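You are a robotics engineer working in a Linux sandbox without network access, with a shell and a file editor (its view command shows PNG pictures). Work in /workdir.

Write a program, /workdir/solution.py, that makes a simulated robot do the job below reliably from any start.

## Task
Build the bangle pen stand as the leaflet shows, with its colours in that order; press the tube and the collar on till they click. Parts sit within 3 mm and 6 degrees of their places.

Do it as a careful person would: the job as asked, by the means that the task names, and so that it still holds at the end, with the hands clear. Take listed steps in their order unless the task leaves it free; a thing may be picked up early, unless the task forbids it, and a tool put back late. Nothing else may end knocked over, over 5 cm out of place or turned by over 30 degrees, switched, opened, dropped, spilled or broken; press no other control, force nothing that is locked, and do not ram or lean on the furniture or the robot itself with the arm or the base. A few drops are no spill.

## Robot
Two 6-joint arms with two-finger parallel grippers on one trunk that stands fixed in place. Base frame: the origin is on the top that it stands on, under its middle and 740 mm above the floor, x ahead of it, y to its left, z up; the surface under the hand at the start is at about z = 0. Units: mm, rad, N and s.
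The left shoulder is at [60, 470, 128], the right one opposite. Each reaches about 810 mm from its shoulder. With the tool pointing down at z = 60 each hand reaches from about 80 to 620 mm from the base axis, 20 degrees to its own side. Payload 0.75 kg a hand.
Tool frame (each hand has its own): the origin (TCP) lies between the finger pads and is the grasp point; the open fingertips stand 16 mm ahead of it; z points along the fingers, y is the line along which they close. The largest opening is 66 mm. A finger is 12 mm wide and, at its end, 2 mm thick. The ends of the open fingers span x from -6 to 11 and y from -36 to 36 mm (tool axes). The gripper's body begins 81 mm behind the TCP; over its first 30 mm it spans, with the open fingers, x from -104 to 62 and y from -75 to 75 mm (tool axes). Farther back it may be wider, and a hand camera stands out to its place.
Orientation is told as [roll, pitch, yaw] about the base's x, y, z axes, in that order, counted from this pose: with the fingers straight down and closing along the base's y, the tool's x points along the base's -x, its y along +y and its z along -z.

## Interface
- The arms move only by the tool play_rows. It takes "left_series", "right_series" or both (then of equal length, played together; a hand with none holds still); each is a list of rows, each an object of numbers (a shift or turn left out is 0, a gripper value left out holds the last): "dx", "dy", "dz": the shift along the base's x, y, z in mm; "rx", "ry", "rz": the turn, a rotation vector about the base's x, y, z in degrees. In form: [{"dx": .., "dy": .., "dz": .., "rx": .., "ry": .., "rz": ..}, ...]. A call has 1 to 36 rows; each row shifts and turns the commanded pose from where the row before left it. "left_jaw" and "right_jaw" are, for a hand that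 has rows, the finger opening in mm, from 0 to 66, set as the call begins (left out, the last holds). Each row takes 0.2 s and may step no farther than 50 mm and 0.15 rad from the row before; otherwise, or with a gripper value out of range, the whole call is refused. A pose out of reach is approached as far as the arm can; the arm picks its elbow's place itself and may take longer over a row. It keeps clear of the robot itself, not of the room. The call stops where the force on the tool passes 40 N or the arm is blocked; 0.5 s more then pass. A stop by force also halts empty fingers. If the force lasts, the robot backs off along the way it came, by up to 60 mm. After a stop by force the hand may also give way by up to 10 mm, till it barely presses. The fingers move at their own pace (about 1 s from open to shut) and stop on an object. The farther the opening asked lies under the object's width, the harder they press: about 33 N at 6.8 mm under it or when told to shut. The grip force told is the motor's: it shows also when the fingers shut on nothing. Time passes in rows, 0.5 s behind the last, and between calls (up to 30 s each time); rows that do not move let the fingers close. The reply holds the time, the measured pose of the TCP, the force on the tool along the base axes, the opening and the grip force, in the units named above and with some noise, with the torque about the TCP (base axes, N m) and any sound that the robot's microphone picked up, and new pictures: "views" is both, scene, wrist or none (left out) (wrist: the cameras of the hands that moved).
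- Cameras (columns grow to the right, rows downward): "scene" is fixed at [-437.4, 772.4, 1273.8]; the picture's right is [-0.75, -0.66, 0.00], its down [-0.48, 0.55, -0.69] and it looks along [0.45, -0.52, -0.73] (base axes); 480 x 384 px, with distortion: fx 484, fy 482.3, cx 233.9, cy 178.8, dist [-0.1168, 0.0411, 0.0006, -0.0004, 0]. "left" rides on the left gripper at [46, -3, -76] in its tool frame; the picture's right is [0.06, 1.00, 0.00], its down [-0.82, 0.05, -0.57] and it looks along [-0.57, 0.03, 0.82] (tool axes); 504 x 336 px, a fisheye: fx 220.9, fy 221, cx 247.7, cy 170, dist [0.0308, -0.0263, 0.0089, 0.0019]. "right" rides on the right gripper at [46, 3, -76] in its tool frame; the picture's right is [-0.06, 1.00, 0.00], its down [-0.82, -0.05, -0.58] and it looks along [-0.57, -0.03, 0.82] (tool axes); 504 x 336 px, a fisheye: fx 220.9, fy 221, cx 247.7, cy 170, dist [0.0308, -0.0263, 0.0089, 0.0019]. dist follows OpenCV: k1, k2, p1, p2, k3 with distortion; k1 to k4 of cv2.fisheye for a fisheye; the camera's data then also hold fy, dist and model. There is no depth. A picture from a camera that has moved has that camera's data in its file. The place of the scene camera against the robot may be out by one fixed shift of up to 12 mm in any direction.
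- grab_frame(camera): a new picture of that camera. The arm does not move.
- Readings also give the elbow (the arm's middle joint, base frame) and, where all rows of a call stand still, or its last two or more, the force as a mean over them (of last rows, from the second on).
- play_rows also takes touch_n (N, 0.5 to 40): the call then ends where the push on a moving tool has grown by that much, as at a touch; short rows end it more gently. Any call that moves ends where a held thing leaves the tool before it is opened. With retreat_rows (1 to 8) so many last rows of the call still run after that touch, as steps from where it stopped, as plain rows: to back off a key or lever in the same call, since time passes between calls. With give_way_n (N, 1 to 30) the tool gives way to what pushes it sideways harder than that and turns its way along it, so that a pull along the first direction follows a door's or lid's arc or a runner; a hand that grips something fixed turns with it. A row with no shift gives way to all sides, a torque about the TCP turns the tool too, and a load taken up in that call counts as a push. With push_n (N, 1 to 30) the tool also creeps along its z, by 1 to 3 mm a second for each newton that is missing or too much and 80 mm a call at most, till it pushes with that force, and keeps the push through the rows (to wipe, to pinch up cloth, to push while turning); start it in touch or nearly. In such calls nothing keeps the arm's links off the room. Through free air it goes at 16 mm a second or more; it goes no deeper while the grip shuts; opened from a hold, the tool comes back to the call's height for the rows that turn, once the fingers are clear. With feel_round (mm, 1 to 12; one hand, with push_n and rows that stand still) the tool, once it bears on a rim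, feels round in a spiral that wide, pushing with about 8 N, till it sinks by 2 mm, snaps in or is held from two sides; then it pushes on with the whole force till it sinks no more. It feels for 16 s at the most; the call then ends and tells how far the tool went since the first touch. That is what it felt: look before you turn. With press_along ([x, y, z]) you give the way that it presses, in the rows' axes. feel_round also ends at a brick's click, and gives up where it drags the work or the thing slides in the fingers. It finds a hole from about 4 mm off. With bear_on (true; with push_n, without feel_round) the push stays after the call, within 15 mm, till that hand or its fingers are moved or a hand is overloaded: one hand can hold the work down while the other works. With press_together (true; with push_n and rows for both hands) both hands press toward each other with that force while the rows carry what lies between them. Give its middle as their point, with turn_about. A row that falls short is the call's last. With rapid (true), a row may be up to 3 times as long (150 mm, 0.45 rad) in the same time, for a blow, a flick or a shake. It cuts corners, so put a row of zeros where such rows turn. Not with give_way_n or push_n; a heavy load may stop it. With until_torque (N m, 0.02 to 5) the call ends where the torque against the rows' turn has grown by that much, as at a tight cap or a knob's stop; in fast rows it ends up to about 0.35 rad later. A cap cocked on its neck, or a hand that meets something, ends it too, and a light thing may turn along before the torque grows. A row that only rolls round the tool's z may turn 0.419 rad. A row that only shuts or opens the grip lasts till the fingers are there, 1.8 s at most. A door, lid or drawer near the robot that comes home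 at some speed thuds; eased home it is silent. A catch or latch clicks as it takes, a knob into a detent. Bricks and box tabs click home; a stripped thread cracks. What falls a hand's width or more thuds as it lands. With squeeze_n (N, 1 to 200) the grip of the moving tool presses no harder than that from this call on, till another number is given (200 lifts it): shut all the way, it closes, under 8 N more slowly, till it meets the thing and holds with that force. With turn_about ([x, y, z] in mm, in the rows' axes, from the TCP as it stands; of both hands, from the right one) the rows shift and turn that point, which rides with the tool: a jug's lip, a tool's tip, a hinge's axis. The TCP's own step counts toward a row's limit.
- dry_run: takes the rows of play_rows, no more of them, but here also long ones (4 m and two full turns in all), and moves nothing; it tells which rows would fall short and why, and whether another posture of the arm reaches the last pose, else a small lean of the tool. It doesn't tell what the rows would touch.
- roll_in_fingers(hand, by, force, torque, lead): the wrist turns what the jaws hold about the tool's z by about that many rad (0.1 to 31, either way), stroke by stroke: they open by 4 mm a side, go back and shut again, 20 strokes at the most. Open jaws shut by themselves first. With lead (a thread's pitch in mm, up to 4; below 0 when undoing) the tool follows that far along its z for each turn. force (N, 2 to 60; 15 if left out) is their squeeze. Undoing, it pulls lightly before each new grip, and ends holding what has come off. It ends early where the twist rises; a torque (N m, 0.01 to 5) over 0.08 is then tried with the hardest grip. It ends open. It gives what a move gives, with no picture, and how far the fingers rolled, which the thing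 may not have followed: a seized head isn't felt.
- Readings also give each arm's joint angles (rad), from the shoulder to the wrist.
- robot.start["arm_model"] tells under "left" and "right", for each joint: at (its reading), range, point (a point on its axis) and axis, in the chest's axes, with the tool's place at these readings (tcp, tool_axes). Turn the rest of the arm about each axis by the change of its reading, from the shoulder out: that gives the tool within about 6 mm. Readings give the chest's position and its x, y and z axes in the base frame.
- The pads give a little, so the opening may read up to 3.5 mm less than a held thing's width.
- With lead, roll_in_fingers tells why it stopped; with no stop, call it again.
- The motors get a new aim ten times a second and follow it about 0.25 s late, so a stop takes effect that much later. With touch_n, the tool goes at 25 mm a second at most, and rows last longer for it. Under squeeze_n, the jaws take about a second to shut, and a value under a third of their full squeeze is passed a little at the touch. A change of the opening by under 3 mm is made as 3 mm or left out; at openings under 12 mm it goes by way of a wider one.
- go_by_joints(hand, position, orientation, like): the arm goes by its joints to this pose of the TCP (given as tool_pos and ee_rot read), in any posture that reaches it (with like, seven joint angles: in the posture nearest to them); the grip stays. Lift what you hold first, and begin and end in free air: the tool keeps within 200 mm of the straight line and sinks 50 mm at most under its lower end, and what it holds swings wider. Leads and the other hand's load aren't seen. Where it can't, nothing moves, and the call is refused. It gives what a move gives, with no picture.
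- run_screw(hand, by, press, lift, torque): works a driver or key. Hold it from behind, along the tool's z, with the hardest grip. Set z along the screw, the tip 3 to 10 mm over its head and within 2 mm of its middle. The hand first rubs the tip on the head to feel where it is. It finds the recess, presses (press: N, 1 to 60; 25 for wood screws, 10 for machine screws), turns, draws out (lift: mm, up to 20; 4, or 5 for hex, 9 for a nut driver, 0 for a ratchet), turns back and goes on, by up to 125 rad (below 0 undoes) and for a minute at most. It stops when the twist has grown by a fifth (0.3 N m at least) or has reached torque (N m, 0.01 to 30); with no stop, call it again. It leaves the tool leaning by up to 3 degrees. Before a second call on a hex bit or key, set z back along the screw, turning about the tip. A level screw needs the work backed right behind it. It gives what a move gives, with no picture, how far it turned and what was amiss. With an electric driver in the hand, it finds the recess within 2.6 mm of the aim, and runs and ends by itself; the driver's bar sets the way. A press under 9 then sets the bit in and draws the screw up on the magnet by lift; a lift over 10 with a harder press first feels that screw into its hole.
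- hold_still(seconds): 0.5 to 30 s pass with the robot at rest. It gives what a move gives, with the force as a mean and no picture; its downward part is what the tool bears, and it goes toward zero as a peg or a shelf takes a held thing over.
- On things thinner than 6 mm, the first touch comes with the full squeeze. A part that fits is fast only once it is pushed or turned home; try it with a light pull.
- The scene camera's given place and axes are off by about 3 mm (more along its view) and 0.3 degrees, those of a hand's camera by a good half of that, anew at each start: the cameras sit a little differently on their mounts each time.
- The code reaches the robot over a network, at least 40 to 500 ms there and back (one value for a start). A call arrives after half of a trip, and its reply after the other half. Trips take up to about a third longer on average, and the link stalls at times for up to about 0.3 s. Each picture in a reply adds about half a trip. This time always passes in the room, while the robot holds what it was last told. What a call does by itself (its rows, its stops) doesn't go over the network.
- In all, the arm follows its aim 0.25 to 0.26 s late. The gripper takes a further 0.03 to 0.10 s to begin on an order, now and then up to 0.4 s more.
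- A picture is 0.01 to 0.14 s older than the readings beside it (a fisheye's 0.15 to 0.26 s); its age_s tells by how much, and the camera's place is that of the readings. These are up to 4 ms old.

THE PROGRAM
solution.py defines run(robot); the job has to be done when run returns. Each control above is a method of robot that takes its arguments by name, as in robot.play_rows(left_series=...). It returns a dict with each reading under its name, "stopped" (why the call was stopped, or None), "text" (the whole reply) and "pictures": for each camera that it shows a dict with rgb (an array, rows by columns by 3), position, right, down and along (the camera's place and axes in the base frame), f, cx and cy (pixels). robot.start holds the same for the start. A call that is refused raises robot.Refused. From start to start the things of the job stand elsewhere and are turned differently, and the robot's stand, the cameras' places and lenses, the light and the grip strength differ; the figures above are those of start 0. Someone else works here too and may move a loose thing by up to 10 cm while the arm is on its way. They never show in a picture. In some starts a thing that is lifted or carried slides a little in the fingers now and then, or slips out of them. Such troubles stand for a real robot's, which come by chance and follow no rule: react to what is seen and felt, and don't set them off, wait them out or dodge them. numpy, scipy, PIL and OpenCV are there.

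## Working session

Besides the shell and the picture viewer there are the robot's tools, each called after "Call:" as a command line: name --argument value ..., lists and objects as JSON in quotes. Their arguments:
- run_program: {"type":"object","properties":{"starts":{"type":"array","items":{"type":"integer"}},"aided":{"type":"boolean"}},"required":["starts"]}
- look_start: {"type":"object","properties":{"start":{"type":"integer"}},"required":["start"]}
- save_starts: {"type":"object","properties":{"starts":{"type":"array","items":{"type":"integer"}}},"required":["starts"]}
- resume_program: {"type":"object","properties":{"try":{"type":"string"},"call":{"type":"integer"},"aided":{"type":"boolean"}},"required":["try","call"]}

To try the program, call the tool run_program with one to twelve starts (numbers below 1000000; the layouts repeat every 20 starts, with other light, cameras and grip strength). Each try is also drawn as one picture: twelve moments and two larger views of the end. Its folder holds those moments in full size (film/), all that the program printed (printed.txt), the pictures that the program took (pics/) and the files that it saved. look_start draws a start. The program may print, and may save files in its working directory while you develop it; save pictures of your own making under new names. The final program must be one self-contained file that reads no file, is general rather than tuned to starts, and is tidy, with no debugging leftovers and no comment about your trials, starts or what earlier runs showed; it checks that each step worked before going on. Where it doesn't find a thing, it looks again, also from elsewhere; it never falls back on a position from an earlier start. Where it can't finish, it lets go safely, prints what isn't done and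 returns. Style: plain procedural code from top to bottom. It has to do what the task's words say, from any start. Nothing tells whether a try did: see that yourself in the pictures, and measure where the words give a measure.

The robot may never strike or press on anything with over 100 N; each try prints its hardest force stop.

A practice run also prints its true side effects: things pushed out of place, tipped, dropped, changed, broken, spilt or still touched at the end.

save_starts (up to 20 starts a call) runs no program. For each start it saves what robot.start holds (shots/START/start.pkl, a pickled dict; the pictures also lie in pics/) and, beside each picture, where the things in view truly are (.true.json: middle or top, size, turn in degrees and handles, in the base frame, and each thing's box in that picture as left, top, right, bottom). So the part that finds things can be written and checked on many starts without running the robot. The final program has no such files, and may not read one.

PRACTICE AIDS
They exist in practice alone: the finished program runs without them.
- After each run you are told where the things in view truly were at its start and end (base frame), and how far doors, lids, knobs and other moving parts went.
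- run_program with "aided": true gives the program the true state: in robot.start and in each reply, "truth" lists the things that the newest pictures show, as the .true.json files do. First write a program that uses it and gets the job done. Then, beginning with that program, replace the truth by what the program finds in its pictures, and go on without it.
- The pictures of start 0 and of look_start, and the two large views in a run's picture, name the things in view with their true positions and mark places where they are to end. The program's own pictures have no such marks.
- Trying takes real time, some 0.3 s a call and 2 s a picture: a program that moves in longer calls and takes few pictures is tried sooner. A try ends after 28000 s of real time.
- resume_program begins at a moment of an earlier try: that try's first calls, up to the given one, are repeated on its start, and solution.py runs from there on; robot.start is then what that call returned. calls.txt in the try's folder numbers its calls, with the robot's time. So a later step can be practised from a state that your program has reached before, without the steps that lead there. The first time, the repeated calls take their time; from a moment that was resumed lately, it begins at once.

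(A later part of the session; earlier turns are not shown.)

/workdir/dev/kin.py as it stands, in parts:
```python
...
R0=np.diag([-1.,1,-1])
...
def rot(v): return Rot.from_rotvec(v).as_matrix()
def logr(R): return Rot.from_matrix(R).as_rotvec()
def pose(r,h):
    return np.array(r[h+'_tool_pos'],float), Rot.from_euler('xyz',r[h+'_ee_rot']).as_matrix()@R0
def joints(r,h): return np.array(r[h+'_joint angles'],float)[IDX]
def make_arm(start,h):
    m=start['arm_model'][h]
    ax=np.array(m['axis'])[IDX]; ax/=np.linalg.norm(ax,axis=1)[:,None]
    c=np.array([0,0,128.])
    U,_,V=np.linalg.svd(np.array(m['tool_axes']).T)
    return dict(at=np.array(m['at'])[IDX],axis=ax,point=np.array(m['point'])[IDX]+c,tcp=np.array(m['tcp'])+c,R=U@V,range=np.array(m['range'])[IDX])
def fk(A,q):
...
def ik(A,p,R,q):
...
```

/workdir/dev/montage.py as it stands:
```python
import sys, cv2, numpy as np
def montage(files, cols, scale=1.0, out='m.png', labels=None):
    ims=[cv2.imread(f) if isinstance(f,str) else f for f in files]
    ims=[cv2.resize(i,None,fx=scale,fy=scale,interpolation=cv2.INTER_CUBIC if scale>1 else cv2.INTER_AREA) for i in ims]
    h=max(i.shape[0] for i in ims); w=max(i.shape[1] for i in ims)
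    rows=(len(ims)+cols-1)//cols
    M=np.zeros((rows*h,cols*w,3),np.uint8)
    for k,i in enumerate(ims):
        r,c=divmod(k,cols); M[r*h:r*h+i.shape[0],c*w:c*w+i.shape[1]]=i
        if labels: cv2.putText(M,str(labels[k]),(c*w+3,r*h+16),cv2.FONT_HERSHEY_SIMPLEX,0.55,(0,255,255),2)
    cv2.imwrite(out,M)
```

```bash
cd /workdir/dev; cat > plot.py <<'EOF'
import cv2,numpy as np
def panel(x,y,cols=None,line=True,w=420,h=170,title=''):
    im=np.full((h,w,3),255,np.uint8);x=np.asarray(x,float);y=np.asarray(y,float)
    x0,x1,y0,y1=x.min(),x.max(),min(y.min(),0),max(y.max(),0)
    X=(30+(x-x0)/(x1-x0+1e-9)*(w-40)).astype(int);Y=(h-12-(y-y0)/(y1-y0+1e-9)*(h-24)).astype(int)
    z=int(h-12-(0-y0)/(y1-y0+1e-9)*(h-24));cv2.line(im,(30,z),(w,z),(200,200,200))
    if line: cv2.polylines(im,[np.c_[X,Y].astype(np.int32)],False,(150,150,150))
    for i in range(len(x)): cv2.circle(im,(int(X[i]),int(Y[i])),2,cols[i] if cols else (0,0,0),-1)
    for t,p in ((f'{y1:.3g}',(0,12)),(f'{y0:.3g}',(0,h-14)),(f'{x0:.3g}',(30,h-2)),(f'{x1:.3g}',(w-50,h-2)),(title,(w//2-40,10))): cv2.putText(im,t,p,0,.35,(0,0,0))
    cv2.rectangle(im,(0,0),(w-1,h-1),(0,0,0))
    return im
EOF
cat > lag.py <<'EOF'
import pickle
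from kin import *
from plot import *
cols=[]
for s in (0,16):
  L=pickle.load(open(f'../runs/004_start{s}/log.pkl','rb'))
  st=L[0][2];A={h:make_arm(st,h) for h in ('left','right')}
  for hh in A:
    prev=joints(st,hh);D=[];G=[];T=[]
    for i,(tag,h,r,c) in enumerate(L):
        if h!=hh: continue
        q=joints(r,h);qc,e=ik(A[h],c[0],c[1],q)
        D.append(q-prev);G.append(qc-q);prev=q;T.append(tag)
    D=np.array(D)*1000;G=np.array(G)*1000
    cols.append(np.vstack([panel(range(len(G)),G[:,j],[(0,0,255) if d>1.5 else (255,0,0) if d<-1.5 else (0,180,0) for d in D[:,j]],title=f'{s} {hh} j{j+1}') for j in range(6)]))
cv2.imwrite('../m.png',np.hstack(cols))
EOF
python3 lag.py
```

```text
(no output)
```

View /workdir/m.png

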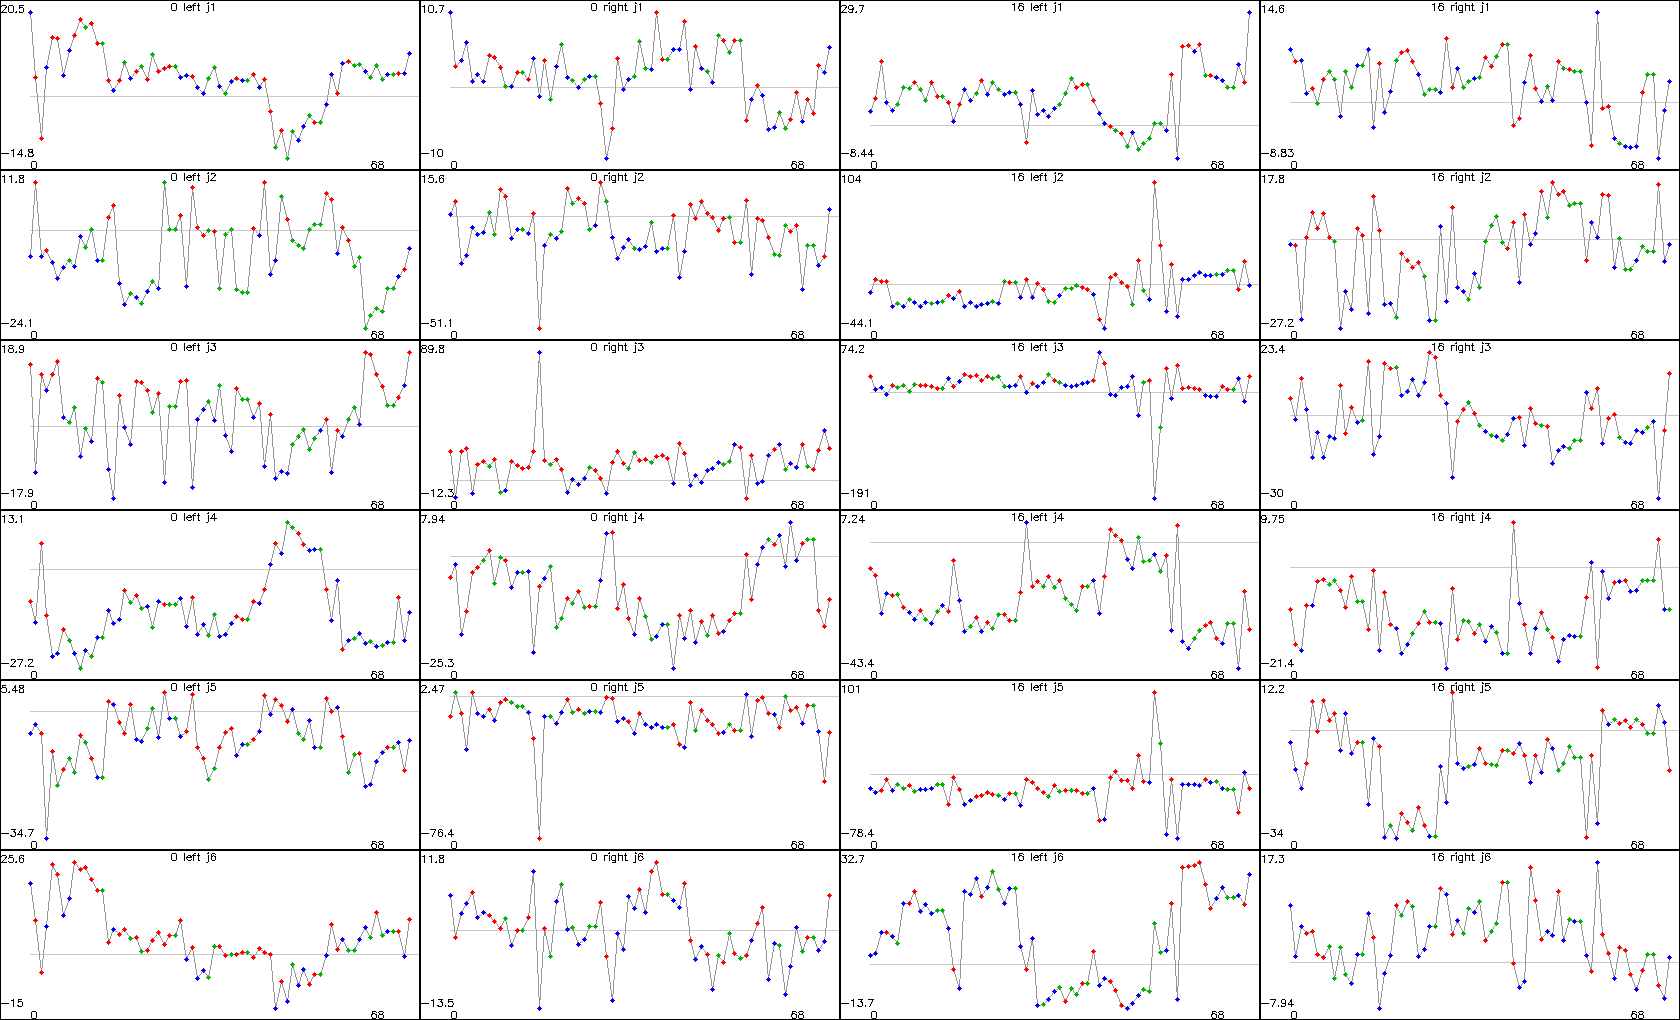

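```bash
cd /workdir/dev; cat > lag.py <<'EOF'
import pickle
from kin import *
from plot import *
from scipy.optimize import least_squares
np.set_printoptions(precision=2,suppress=True,linewidth=170)
cols=[]
for s in (0,8):
  L=pickle.load(open(f'../runs/004_start{s}/log.pkl','rb'))
  st=L[0][2];A={h:make_arm(st,h) for h in ('left','right')}
  for hh in A:
    prev=joints(st,hh);D=[];G=[];T=[];M=[];GR=[]
    for i,(tag,h,r,c) in enumerate(L):
        if h!=hh or r['stopped']: continue
        q=joints(r,h);p,R=pose(r,h);_,_,J,P,W=fk(A[h],q)
        Ji=np.linalg.inv(J)
        G.append(Ji@np.r_[c[0]-p,logr(c[1]@R.T)]); M.append(Ji@np.block([[np.eye(3),np.zeros((3,3))],[np.zeros((3,3)),R/1000]]))
        D.append(q-prev);prev=q;T.append(tag)
    D=np.array(D)*1000;G=np.array(G)*1000;M=np.array(M)*1000
    sg=np.sign(D)*(abs(D)>1.5)
    f=lambda x:((G+M@x[:6]-sg*x[6:12]-x[12:18]*[0,1,1,0,1,0])*(abs(sg)>0)).ravel()
    x=least_squares(f,np.zeros(18),loss='soft_l1',f_scale=1).x
    p0,Rr=pose(st,hh)
    print(s,hh,'offset',x[:6],'R0 would be',1000*logr(Rr.T@R0),'fric',x[6:12],'bias',x[12:], 'p',p0+x[:3])
    G=G+M@x[:6]
    cols.append(np.vstack([panel(range(len(G)),np.clip(G[:,j],-25,25),[(0,0,255) if d>1.5 else (255,0,0) if d<-1.5 else (0,180,0) for d in D[:,j]],title=f'{s} {hh} j{j+1}') for j in range(6)]))
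cv2.imwrite('../m.png',np.hstack(cols))
EOF
python3 lag.py
```

```text
0 left offset [ -0.5   -0.06   7.26  14.23 -10.95  -0.51] R0 would be [12.01 -8.98 -3.05] fric [1.71 6.53 7.93 2.26 2.64 2.93] bias [111.9  -11.58 -12.75   0.     5.46   0.  ] p [298.8  187.24 268.96]
0 right offset [ -1.36   0.07   8.87 -13.51  -9.97   0.43] R0 would be [-14.03 -10.96   5.08] fric [1.41 9.15 8.45 1.82 2.88 2.34] bias [-976.08  -13.14  -12.23   -0.      4.24    0.  ] p [ 318.34 -148.83  234.37]
8 left offset [ -1.86   1.18   8.65  12.13 -15.68   0.88] R0 would be [  9.02 -10.99  -3.05] fric [1.96 9.04 5.52 2.21 2.2  1.79] bias [-32.77 -16.7  -11.73   0.     7.65   0.  ] p [350.94 224.38 235.45]
8 right offset [ -1.84   0.62   7.78 -14.78 -14.98   2.  ] R0 would be [-12.03 -10.97   5.07] fric [3.27 9.15 8.52 2.01 3.03 1.83] bias [-226.22  -10.29  -14.     -0.      1.47    0.  ] p [ 324.96 -130.18  258.38]
```

View /workdir/m.png

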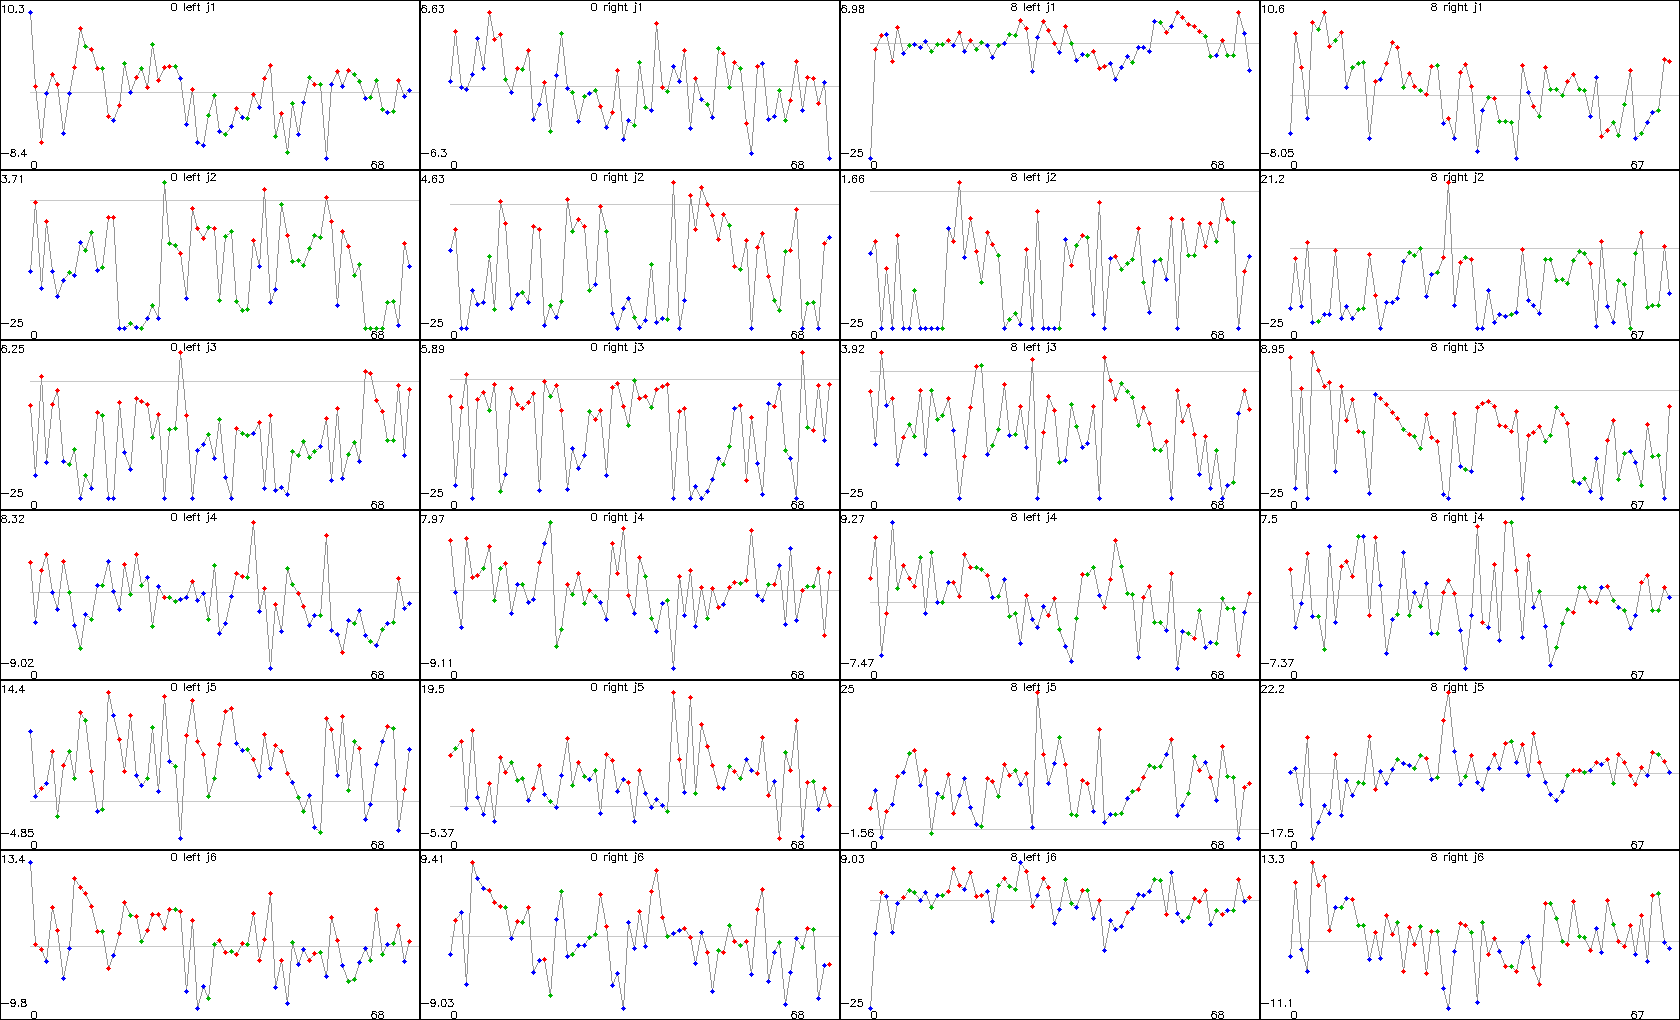

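```bash
cd /workdir/dev; cat > col.py <<'EOF'
import pickle,json,cv2,numpy as np
from montage import montage
names=['red silk bangle','yellow silk bangle','green silk bangle','blue silk bangle','pink silk bangle','purple silk bangle','card divider','pearl collar','round foot','card tube']
rows=[]
for n in names:
    row=[]
    for s in range(20):
        d=pickle.load(open(f'../shots/{s}/start.pkl','rb'));best=None
        for c in ('left','right','scene'):
            for t in json.load(open(f'../shots/{s}/pics/000_{c}.true.json'))['things']:
                if t['name']==n and 'box' in t:
                    l,tp,r,b=t['box'];a=(r-l)*(b-tp)*(0.3 if min(l,tp)<3 else 1)
                    if best is None or a>best[0]: best=(a,d['pictures'][c]['rgb'][max(tp,0):b,max(l,0):r])
        row.append(cv2.resize(best[1][:,:,::-1],(80,80)) if best else np.zeros((80,80,3),np.uint8))
    rows.append(np.hstack(row))
cv2.imwrite('../m.png',np.vstack(rows))
EOF
python3 col.py
```

```text
(no output)
```

View /workdir/m.png

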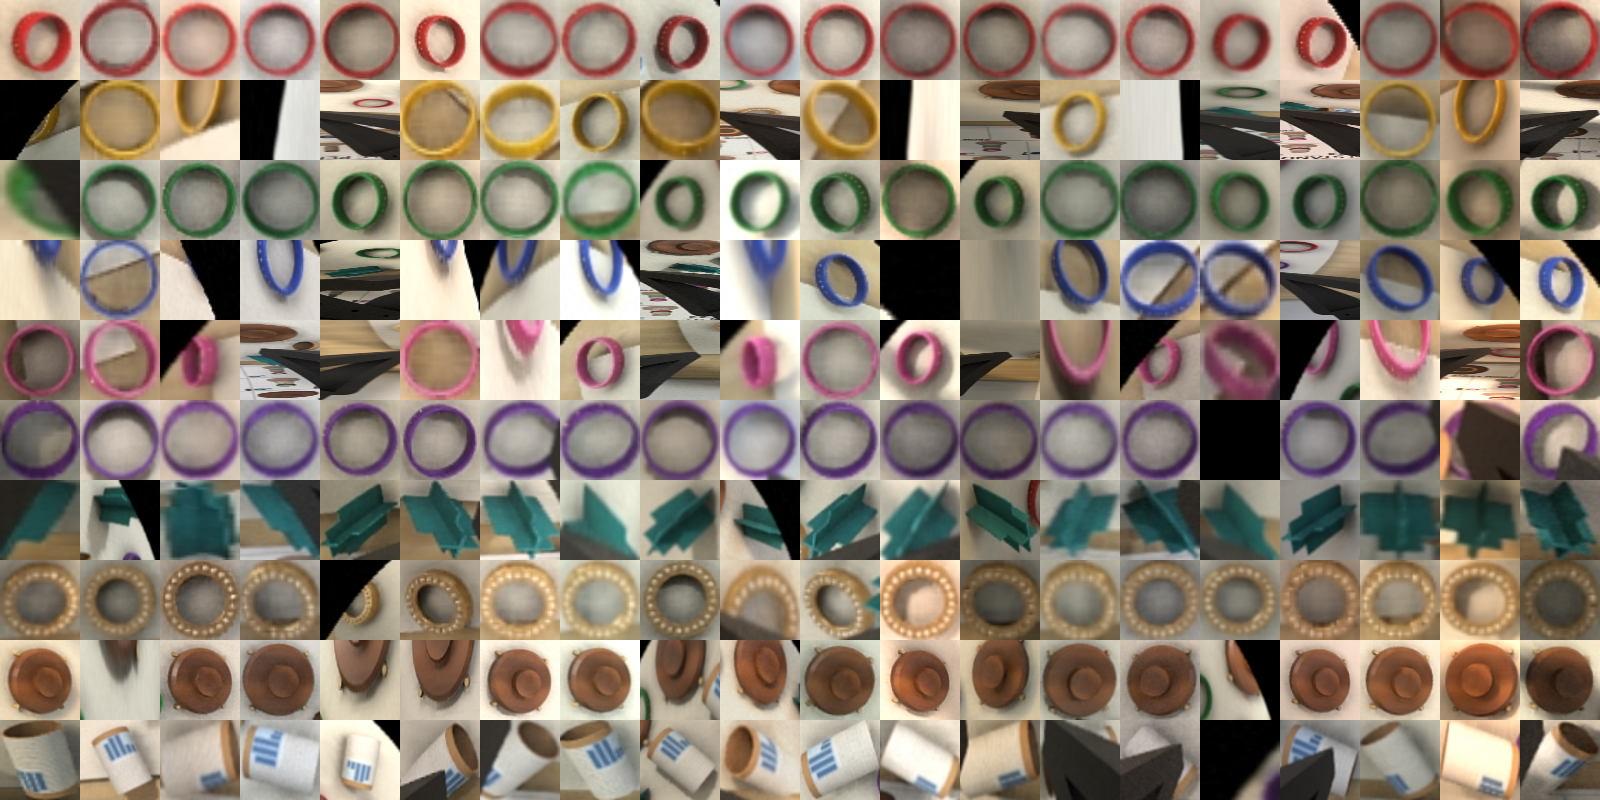

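```bash
cd /workdir/dev; python3 - <<'EOF'
from montage import *
P='../runs/003_start0/pics/'
def crop(f,x0,y0,x1,y1,w=520):
    im=cv2.imread(P+f)[::-1,::-1][y0:y1,x0:x1]
    im=(255*(im/255.)**0.8).astype(np.uint8)
    s=w/max(x1-x0,y1-y0)
    return cv2.resize(im,None,fx=s,fy=s,interpolation=cv2.INTER_LANCZOS4)
montage([crop('012_left.png',190,160,310,280),crop('012_left.png',350,170,490,320),crop('012_left.png',195,35,290,155),crop('013_left.png',185,25,280,140),crop('020_right.png',175,140,310,270),crop('011_left.png',205,170,320,305)],3,1,'../m.png')
EOF
```

```text
(no output)
```

View /workdir/m.png

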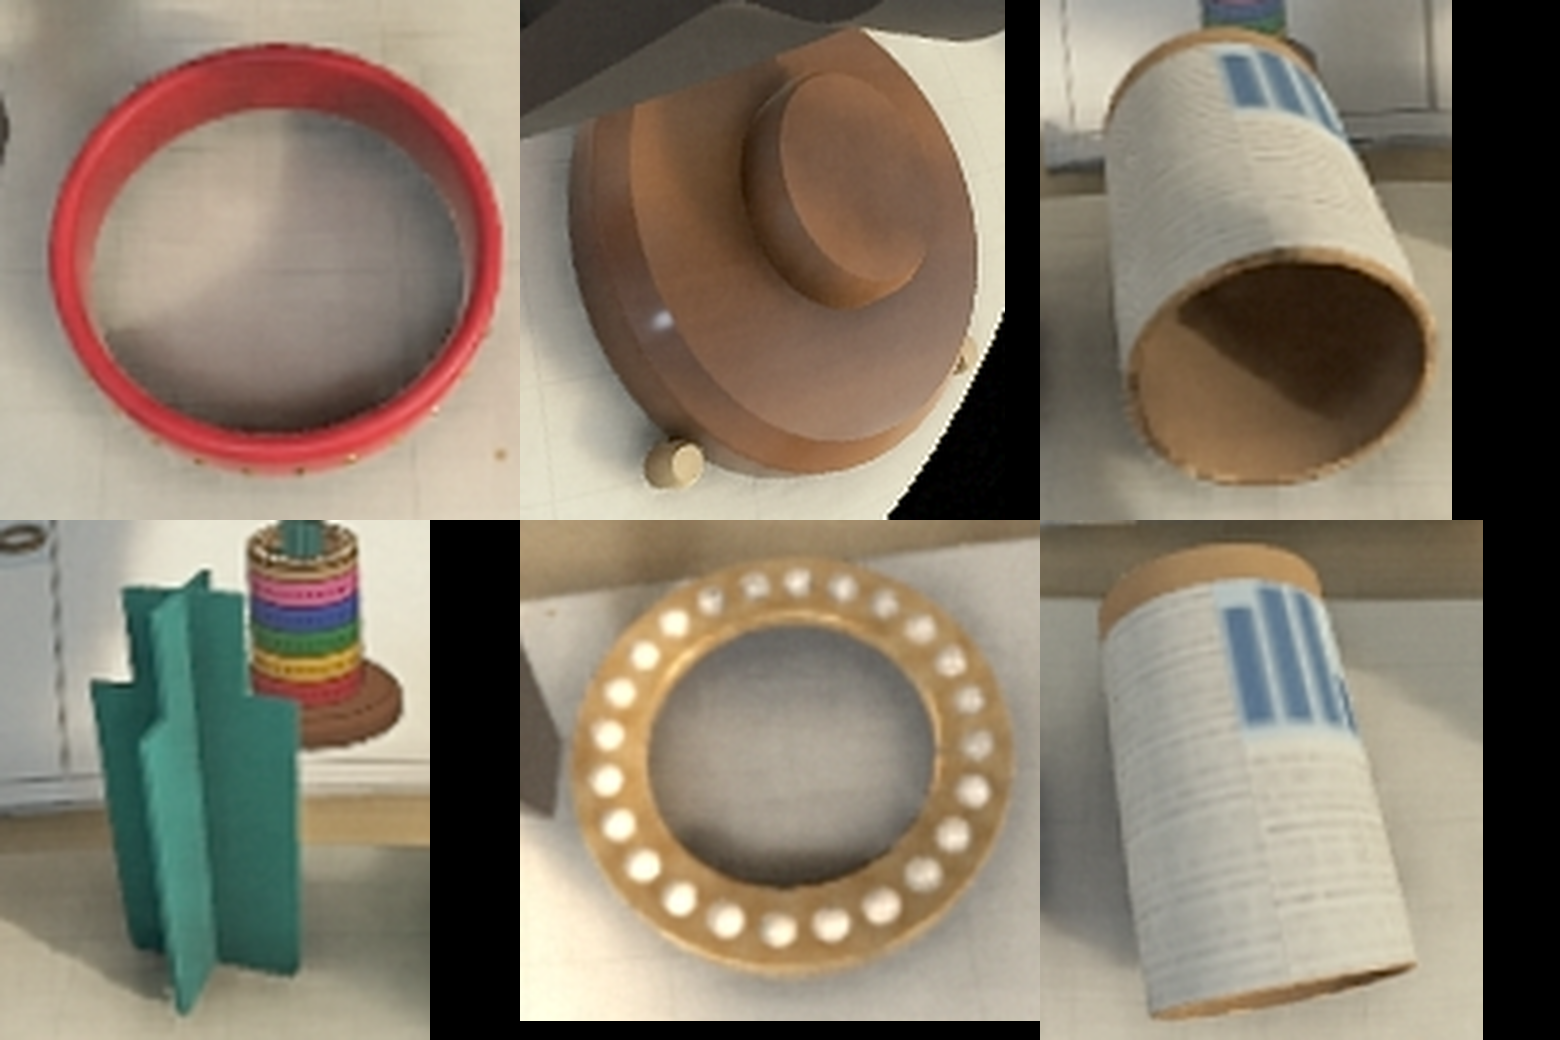

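```bash
cd /workdir; cat > dev/exp2.py <<'EOF'
import pickle
np.set_printoptions(precision=1,suppress=True,linewidth=170)
BAND=np.array([2,8,8,2,2.5,2])/1000
def run(robot):
    LOG=[('start',None,robot.start,None)]
    S={'r':robot.start}
    rng=np.random.default_rng(1)
    A={h:make_arm(robot.start,h) for h in ('left','right')}
    C={h:(pose(robot.start,h)[0]+[0,0,8],R0) for h in A}
    SG={h:np.zeros(6) for h in A}
    def step(h,p,R,views='none',tag='',still=1,v=30,**kw):
        p0,Rr=C[h]; q0=joints(S['r'],h)
        d=np.array(p)-p0; w=logr(R@Rr.T)
        n=int(max(1,np.ceil(np.linalg.norm(d)/v),np.ceil(np.linalg.norm(w)/0.12)))
        wd=np.degrees(w)/n
        rows=[dict(dx=d[0]/n,dy=d[1]/n,dz=d[2]/n,rx=wd[0],ry=wd[1],rz=wd[2])]*n+[{}]*still
        S['r']=r=robot.play_rows(**{h+'_series':rows},views=views,**kw)
        C[h]=(np.array(p,float),R)
        dq=joints(r,h)-q0
        SG[h]=np.where(abs(dq)>0.0015,np.sign(dq),SG[h])
        if r['stopped']: print(tag,r['stopped'])
        LOG.append((tag,h,r,C[h]))
        return r
    def fine(h,p,R,n=5):
        out=[]
        for k in range(n):
            p1,R1=pose(S['r'],h); J=fk(A[h],joints(S['r'],h))[2]
            e=np.r_[p-p1,logr(R@R1.T)]
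            dq=np.linalg.solve(J,e)
            use=abs(dq)>0.0012
            cmd=np.where(use,dq+(np.sign(dq)-SG[h])*BAND*0.8,0)
            SG[h]=np.where(use,np.sign(dq),SG[h])
            t=J@cmd
            step(h,C[h][0]+t[:3],rot(t[3:])@C[h][1],tag='fine',still=0)
            dq1=joints(S['r'],h)-joints(LOG[-2][2],h)
            out.append(pose(S['r'],h)[0]-p)
            print('   want',dq*1000,'cmd',cmd*1000,'got',dq1*1000,'err',out[-1])
    def ori(az,tilt,yaw=0):
        return rot([0,0,np.radians(az)])@rot([0,-np.radians(tilt),0])@rot([0,0,np.radians(yaw)])@R0
    h='left'
    step(h,[260,290,130],ori(-40,-20),tag='a')
    for w in (66,56,46,30,14,0,66):
        step(h,*C[h],views='none',tag='jaw',still=6,left_jaw=w)
        step(h,*C[h],views='wrist',tag=f'jaw{w}',still=1)
    for p in ([290,120,120],[292,118,110],[292,118,105],[250,200,140]):
        print('target',p)
        fine(h,np.array(p,float),ori(-55,15)) if np.linalg.norm(C[h][0]-p)<25 else (step(h,np.array(p)+[0,0,8],ori(-55,15)),fine(h,np.array(p,float),ori(-55,15)))
    step(h,[270,120,130],ori(-60,45),tag='b')
    step(h,[275,100,75],ori(-60,45),'wrist',tag='side foot',still=3)
    step(h,[290,75,72],ori(-60,40),'wrist',tag='side foot',still=3)
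    step(h,[270,200,90],ori(-45,45),'wrist',tag='side ring',still=3)
    step(h,[290,190,65],ori(-45,40),'wrist',tag='side ring',still=3)
    step(h,[385,95,110],ori(-35,40),'wrist',tag='side div',still=3)
    step(h,[400,90,140],ori(-35,20),'wrist',tag='side div',still=3)
    step(h,[433,65,135],ori(-35,10),'wrist',tag='top div',still=3)
    step(h,[300,300,230],R0,tag='park')
    h='right'
    step(h,[400,-170,120],ori(45,40),tag='b')
    step(h,[415,-150,65],ori(45,40),'wrist',tag='side collar',still=3)
    step(h,[447,-120,50],ori(45,10),'wrist',tag='collar',still=3)
    step(h,[300,-200,230],R0,tag='park')
    pickle.dump(LOG,open('log.pkl','wb'))
EOF
cat dev/kin.py dev/exp2.py > solution.py
```

```text
(no output)
```

Call:
run_program --starts '[0]' --aided true

```text
start 0: the program ran to its end; ended at 74 s after 50 calls; force stops 0; side effects: none; picture: runs/005_start0/film.png
truly, at the start (base frame, mm): red silk bangle middle [323.0, 157.0, 20.0], turned -19.0 degrees; yellow silk bangle middle [174.0, -173.0, 14.0], turned -24.0 degrees; green silk bangle middle [438.0, -20.0, 20.0], turned 14.0 degrees; blue silk bangle middle [177.0, 63.0, 14.0], turned 64.0 degrees; pink silk bangle middle [280.0, -223.0, 20.0], turned -168.0 degrees; card divider middle [433.0, 65.0, 58.0], turned -107.0 degrees; card tube middle [424.0, 165.0, 37.0], turned 155.0 degrees; pearl collar middle [447.0, -120.0, 18.0], turned 36.0 degrees; purple silk bangle middle [413.0, 240.0, 20.0], turned -90.0 degrees; round foot middle [303.0, 40.0, 25.0], turned -90.0 degrees; cream work board middle [343.0, 40.0, 10.0], turned -90.0 degrees; pen stand leaflet middle [621.0, 24.0, 133.0], turned -86.0 degrees
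truly, at the end (base frame, mm): red silk bangle middle [323.0, 157.0, 20.0], turned -19.0 degrees; yellow silk bangle middle [174.0, -173.0, 14.0], turned -24.0 degrees; green silk bangle middle [438.0, -20.0, 20.0], turned 14.0 degrees; blue silk bangle middle [177.0, 63.0, 14.0], turned 64.0 degrees; pink silk bangle middle [280.0, -223.0, 20.0], turned -168.0 degrees; card divider middle [433.0, 65.0, 58.0], turned -107.0 degrees; card tube middle [424.0, 165.0, 37.0], turned 155.0 degrees; pearl collar middle [447.0, -120.0, 18.0], turned 36.0 degrees; purple silk bangle middle [413.0, 240.0, 20.0], turned -90.0 degrees; round foot middle [303.0, 40.0, 25.0], turned -90.0 degrees; cream work board middle [343.0, 40.0, 10.0], turned -90.0 degrees; pen stand leaflet middle [621.0, 24.0, 133.0], turned -86.0 degrees
8  8.9  5. ] got [-2.  0.  0.  1. -2.  2.] err [ 0.2  0.9 -1. ]
   want [ 2.6  1.4 -5.7 -2.6  5.5  2.2] cmd [ 5.8  1.4 -5.7 -5.8  9.5  2.2] got [  0.   0. -12.   0.  13.   0.] err [ 1.  -0.2  2.2]
   want [ 2.8  0.5  7.1 -2.8 -7.4  2.5] cmd [  2.8   0.   19.9  -2.8 -11.4   2.5] got [ 2.  1.  1. -1.  0.  1.] err [0.6 0.1 1.5]
   want [ 2.5  0.1  5.6 -3.1 -7.4  3.4] cmd [ 2.5  0.   5.6 -3.1 -7.4  3.4] got [ 0.  0.  4.  0. -4.  0.] err [ 0.2 -0.1  0.5]
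target [292, 118, 110]
   want [ -0.3  20.4  10.7  -2.3 -30.8   0.4] cmd [  0.   20.4  10.7  -2.3 -30.8   0. ] got [  0.  16.  10.   0. -31.   2.] err [-0.6  0.1  1.5]
   want [-0.4  3.8  0.1 -1.7 -2.7 -1.2] cmd [ 0.   3.8  0.  -1.7 -2.7  0. ] got [  2.   5.   2. -11.  -4.   7.] err [ 0.2 -0.1 -0.8]
   want [-3.5 -1.7 -0.7 10.   2.2 -9.5] cmd [ -6.7 -14.5   0.   13.2   6.2 -12.7] got [ 0.  0.  0.  5.  0. -3.] err [-0.5 -0.2 -1. ]
   want [-3.6 -1.  -2.4  6.3  3.3 -7.3] cmd [ -3.6   0.  -15.2   6.3   3.3  -7.3] got [-4.  0.  0.  7.  2. -7.] err [ 0.   0.5 -1.2]
   want [ 1.6 -1.2 -2.4 -2.5  1.9  1.2] cmd [ 4.8  0.  -2.4 -5.7  1.9  0. ] got [  0.   0.  -2.   2.   0. -13.] err [-0.2  0.2 -1. ]
target [292, 118, 105]
   want [  1.1   5.    8.1  -3.5 -14.8  12.1] cmd [  0.   17.8  20.9  -6.7 -18.8  15.3] got [  0.   2.   7.  -5. -16.  11.] err [ 1.1 -0.2  2. ]
   want [ 1.   2.9  2.4  2.4 -0.1 -0.4] cmd [0.  2.9 2.4 5.6 0.  0. ] got [0. 5. 2. 5. 0. 2.] err [-0.1 -0.2 -0.2]
   want [ 0.9 -0.4 -0.2 -3.8  0.9 -1.5] cmd [ 0.   0.   0.  -7.   0.  -4.7] got [ 0.  0.  0. -5.  0.  0.] err [ 0.8  0.6 -0.3]
   want [ 1.6 -0.1 -0.9  2.   1.2  0.4] cmd [1.6 0.  0.  5.2 5.2 0. ] got [0. 2. 0. 0. 4. 0.] err [ 0.3  1.4 -1.5]
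   want [ 2.1 -2.5 -0.9  0.9 -3.5  3.4] cmd [  2.1 -15.3   0.    0.   -7.5   6.6] got [2. 0. 0. 2. 0. 0.] err [-0.9  0.4 -1.4]
target [250, 200, 140]
   want [ -2.3 -12.1  13.3   2.5 -13.9  -1.5] cmd [ -2.3 -12.1  13.3   2.5 -17.9  -1.5] got [-5. -9.  7.  7. -2. -7.] err [-0.3  0.8  0. ]
   want [  2.5  -2.4   3.9  -3.7 -10.4   6.5] cmd [  5.7  -2.4   3.9  -6.9 -10.4   9.7] got [  0.  -7.   9.  -2. -12.   0.] err [-0.1  1.1  0.1]
   want [ 2.4  4.5 -4.5 -1.4  2.2  5.1] cmd [  2.4  17.3 -17.3  -1.4   6.2   5.1] got [ 3.  0.  0. -1.  0.  5.] err [-1.   0.7 -0.1]
   want [-1.1  4.9 -5.6 -0.3  2.9  1.1] cmd [ 0.   4.9 -5.6  0.   2.9  0. ] got [ 0.  4. -6.  0.  2.  0.] err [-0.3 -0.5  0.9]
   want [-1.2  1.   2.  -0.9 -1.8  3.3] cmd [ 0.   0.  14.8  0.  -5.8  3.3] got [ 2.  0.  0. -2. -2. 10.] err [-0.5 -0.7  0.6]
```

```bash
cd /workdir; cat runs/005_start0/printed.txt; cd dev; python3 - <<'EOF'
import pickle
from montage import *
L=pickle.load(open('../runs/005_start0/log.pkl','rb'))
ims=[(t,r['pictures'][h]['rgb'][::-1,::-1,::-1].copy()) for t,h,r,c in L[1:] if r.get('pictures')]
print([t for t,i in ims])
g=lambda im:(255*(im/255.)**0.7).astype(np.uint8)
montage([g(ims[i][1]) for i in (0,2,3,5)],2,1.9,'../m.png')
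montage([i[:290,90:410] for t,i in ims[7:]],3,1.7,'../m2.png')
EOF
```

```text
target [290, 120, 120]
   want [ -2.9   0.6  -4.5  -1.2 -20.9   0.8] cmd [ -6.1   0.   -4.5  -1.2 -20.9   0. ] got [ -4.   0.   0.   0. -23.  -2.] err [ 0.   1.1 -1.2]
   want [ 0.8  1.5 -6.2  1.6  4.9  1.8] cmd [ 0.   1.5 -6.2  4.8  8.9  5. ] got [-2.  0.  0.  1. -2.  2.] err [ 0.2  0.9 -1. ]
   want [ 2.6  1.4 -5.7 -2.6  5.5  2.2] cmd [ 5.8  1.4 -5.7 -5.8  9.5  2.2] got [  0.   0. -12.   0.  13.   0.] err [ 1.  -0.2  2.2]
   want [ 2.8  0.5  7.1 -2.8 -7.4  2.5] cmd [  2.8   0.   19.9  -2.8 -11.4   2.5] got [ 2.  1.  1. -1.  0.  1.] err [0.6 0.1 1.5]
   want [ 2.5  0.1  5.6 -3.1 -7.4  3.4] cmd [ 2.5  0.   5.6 -3.1 -7.4  3.4] got [ 0.  0.  4.  0. -4.  0.] err [ 0.2 -0.1  0.5]
target [292, 118, 110]
   want [ -0.3  20.4  10.7  -2.3 -30.8   0.4] cmd [  0.   20.4  10.7  -2.3 -30.8   0. ] got [  0.  16.  10.   0. -31.   2.] err [-0.6  0.1  1.5]
   want [-0.4  3.8  0.1 -1.7 -2.7 -1.2] cmd [ 0.   3.8  0.  -1.7 -2.7  0. ] got [  2.   5.   2. -11.  -4.   7.] err [ 0.2 -0.1 -0.8]
   want [-3.5 -1.7 -0.7 10.   2.2 -9.5] cmd [ -6.7 -14.5   0.   13.2   6.2 -12.7] got [ 0.  0.  0.  5.  0. -3.] err [-0.5 -0.2 -1. ]
   want [-3.6 -1.  -2.4  6.3  3.3 -7.3] cmd [ -3.6   0.  -15.2   6.3   3.3  -7.3] got [-4.  0.  0.  7.  2. -7.] err [ 0.   0.5 -1.2]
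   want [ 1.6 -1.2 -2.4 -2.5  1.9  1.2] cmd [ 4.8  0.  -2.4 -5.7  1.9  0. ] got [  0.   0.  -2.   2.   0. -13.] err [-0.2  0.2 -1. ]
target [292, 118, 105]
   want [  1.1   5.    8.1  -3.5 -14.8  12.1] cmd [  0.   17.8  20.9  -6.7 -18.8  15.3] got [  0.   2.   7.  -5. -16.  11.] err [ 1.1 -0.2  2. ]
   want [ 1.   2.9  2.4  2.4 -0.1 -0.4] cmd [0.  2.9 2.4 5.6 0.  0. ] got [0. 5. 2. 5. 0. 2.] err [-0.1 -0.2 -0.2]
   want [ 0.9 -0.4 -0.2 -3.8  0.9 -1.5] cmd [ 0.   0.   0.  -7.   0.  -4.7] got [ 0.  0.  0. -5.  0.  0.] err [ 0.8  0.6 -0.3]
   want [ 1.6 -0.1 -0.9  2.   1.2  0.4] cmd [1.6 0.  0.  5.2 5.2 0. ] got [0. 2. 0. 0. 4. 0.] err [ 0.3  1.4 -1.5]
   want [ 2.1 -2.5 -0.9  0.9 -3.5  3.4] cmd [  2.1 -15.3   0.    0.   -7.5   6.6] got [2. 0. 0. 2. 0. 0.] err [-0.9  0.4 -1.4]
target [250, 200, 140]
   want [ -2.3 -12.1  13.3   2.5 -13.9  -1.5] cmd [ -2.3 -12.1  13.3   2.5 -17.9  -1.5] got [-5. -9.  7.  7. -2. -7.] err [-0.3  0.8  0. ]
   want [  2.5  -2.4   3.9  -3.7 -10.4   6.5] cmd [  5.7  -2.4   3.9  -6.9 -10.4   9.7] got [  0.  -7.   9.  -2. -12.   0.] err [-0.1  1.1  0.1]
   want [ 2.4  4.5 -4.5 -1.4  2.2  5.1] cmd [  2.4  17.3 -17.3  -1.4   6.2   5.1] got [ 3.  0.  0. -1.  0.  5.] err [-1.   0.7 -0.1]
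   want [-1.1  4.9 -5.6 -0.3  2.9  1.1] cmd [ 0.   4.9 -5.6  0.   2.9  0. ] got [ 0.  4. -6.  0.  2.  0.] err [-0.3 -0.5  0.9]
   want [-1.2  1.   2.  -0.9 -1.8  3.3] cmd [ 0.   0.  14.8  0.  -5.8  3.3] got [ 2.  0.  0. -2. -2. 10.] err [-0.5 -0.7  0.6]
['jaw66', 'jaw56', 'jaw46', 'jaw30', 'jaw14', 'jaw0', 'jaw66', 'side foot', 'side foot', 'side ring', 'side ring', 'side div', 'side div', 'top div', 'side collar', 'collar']
```

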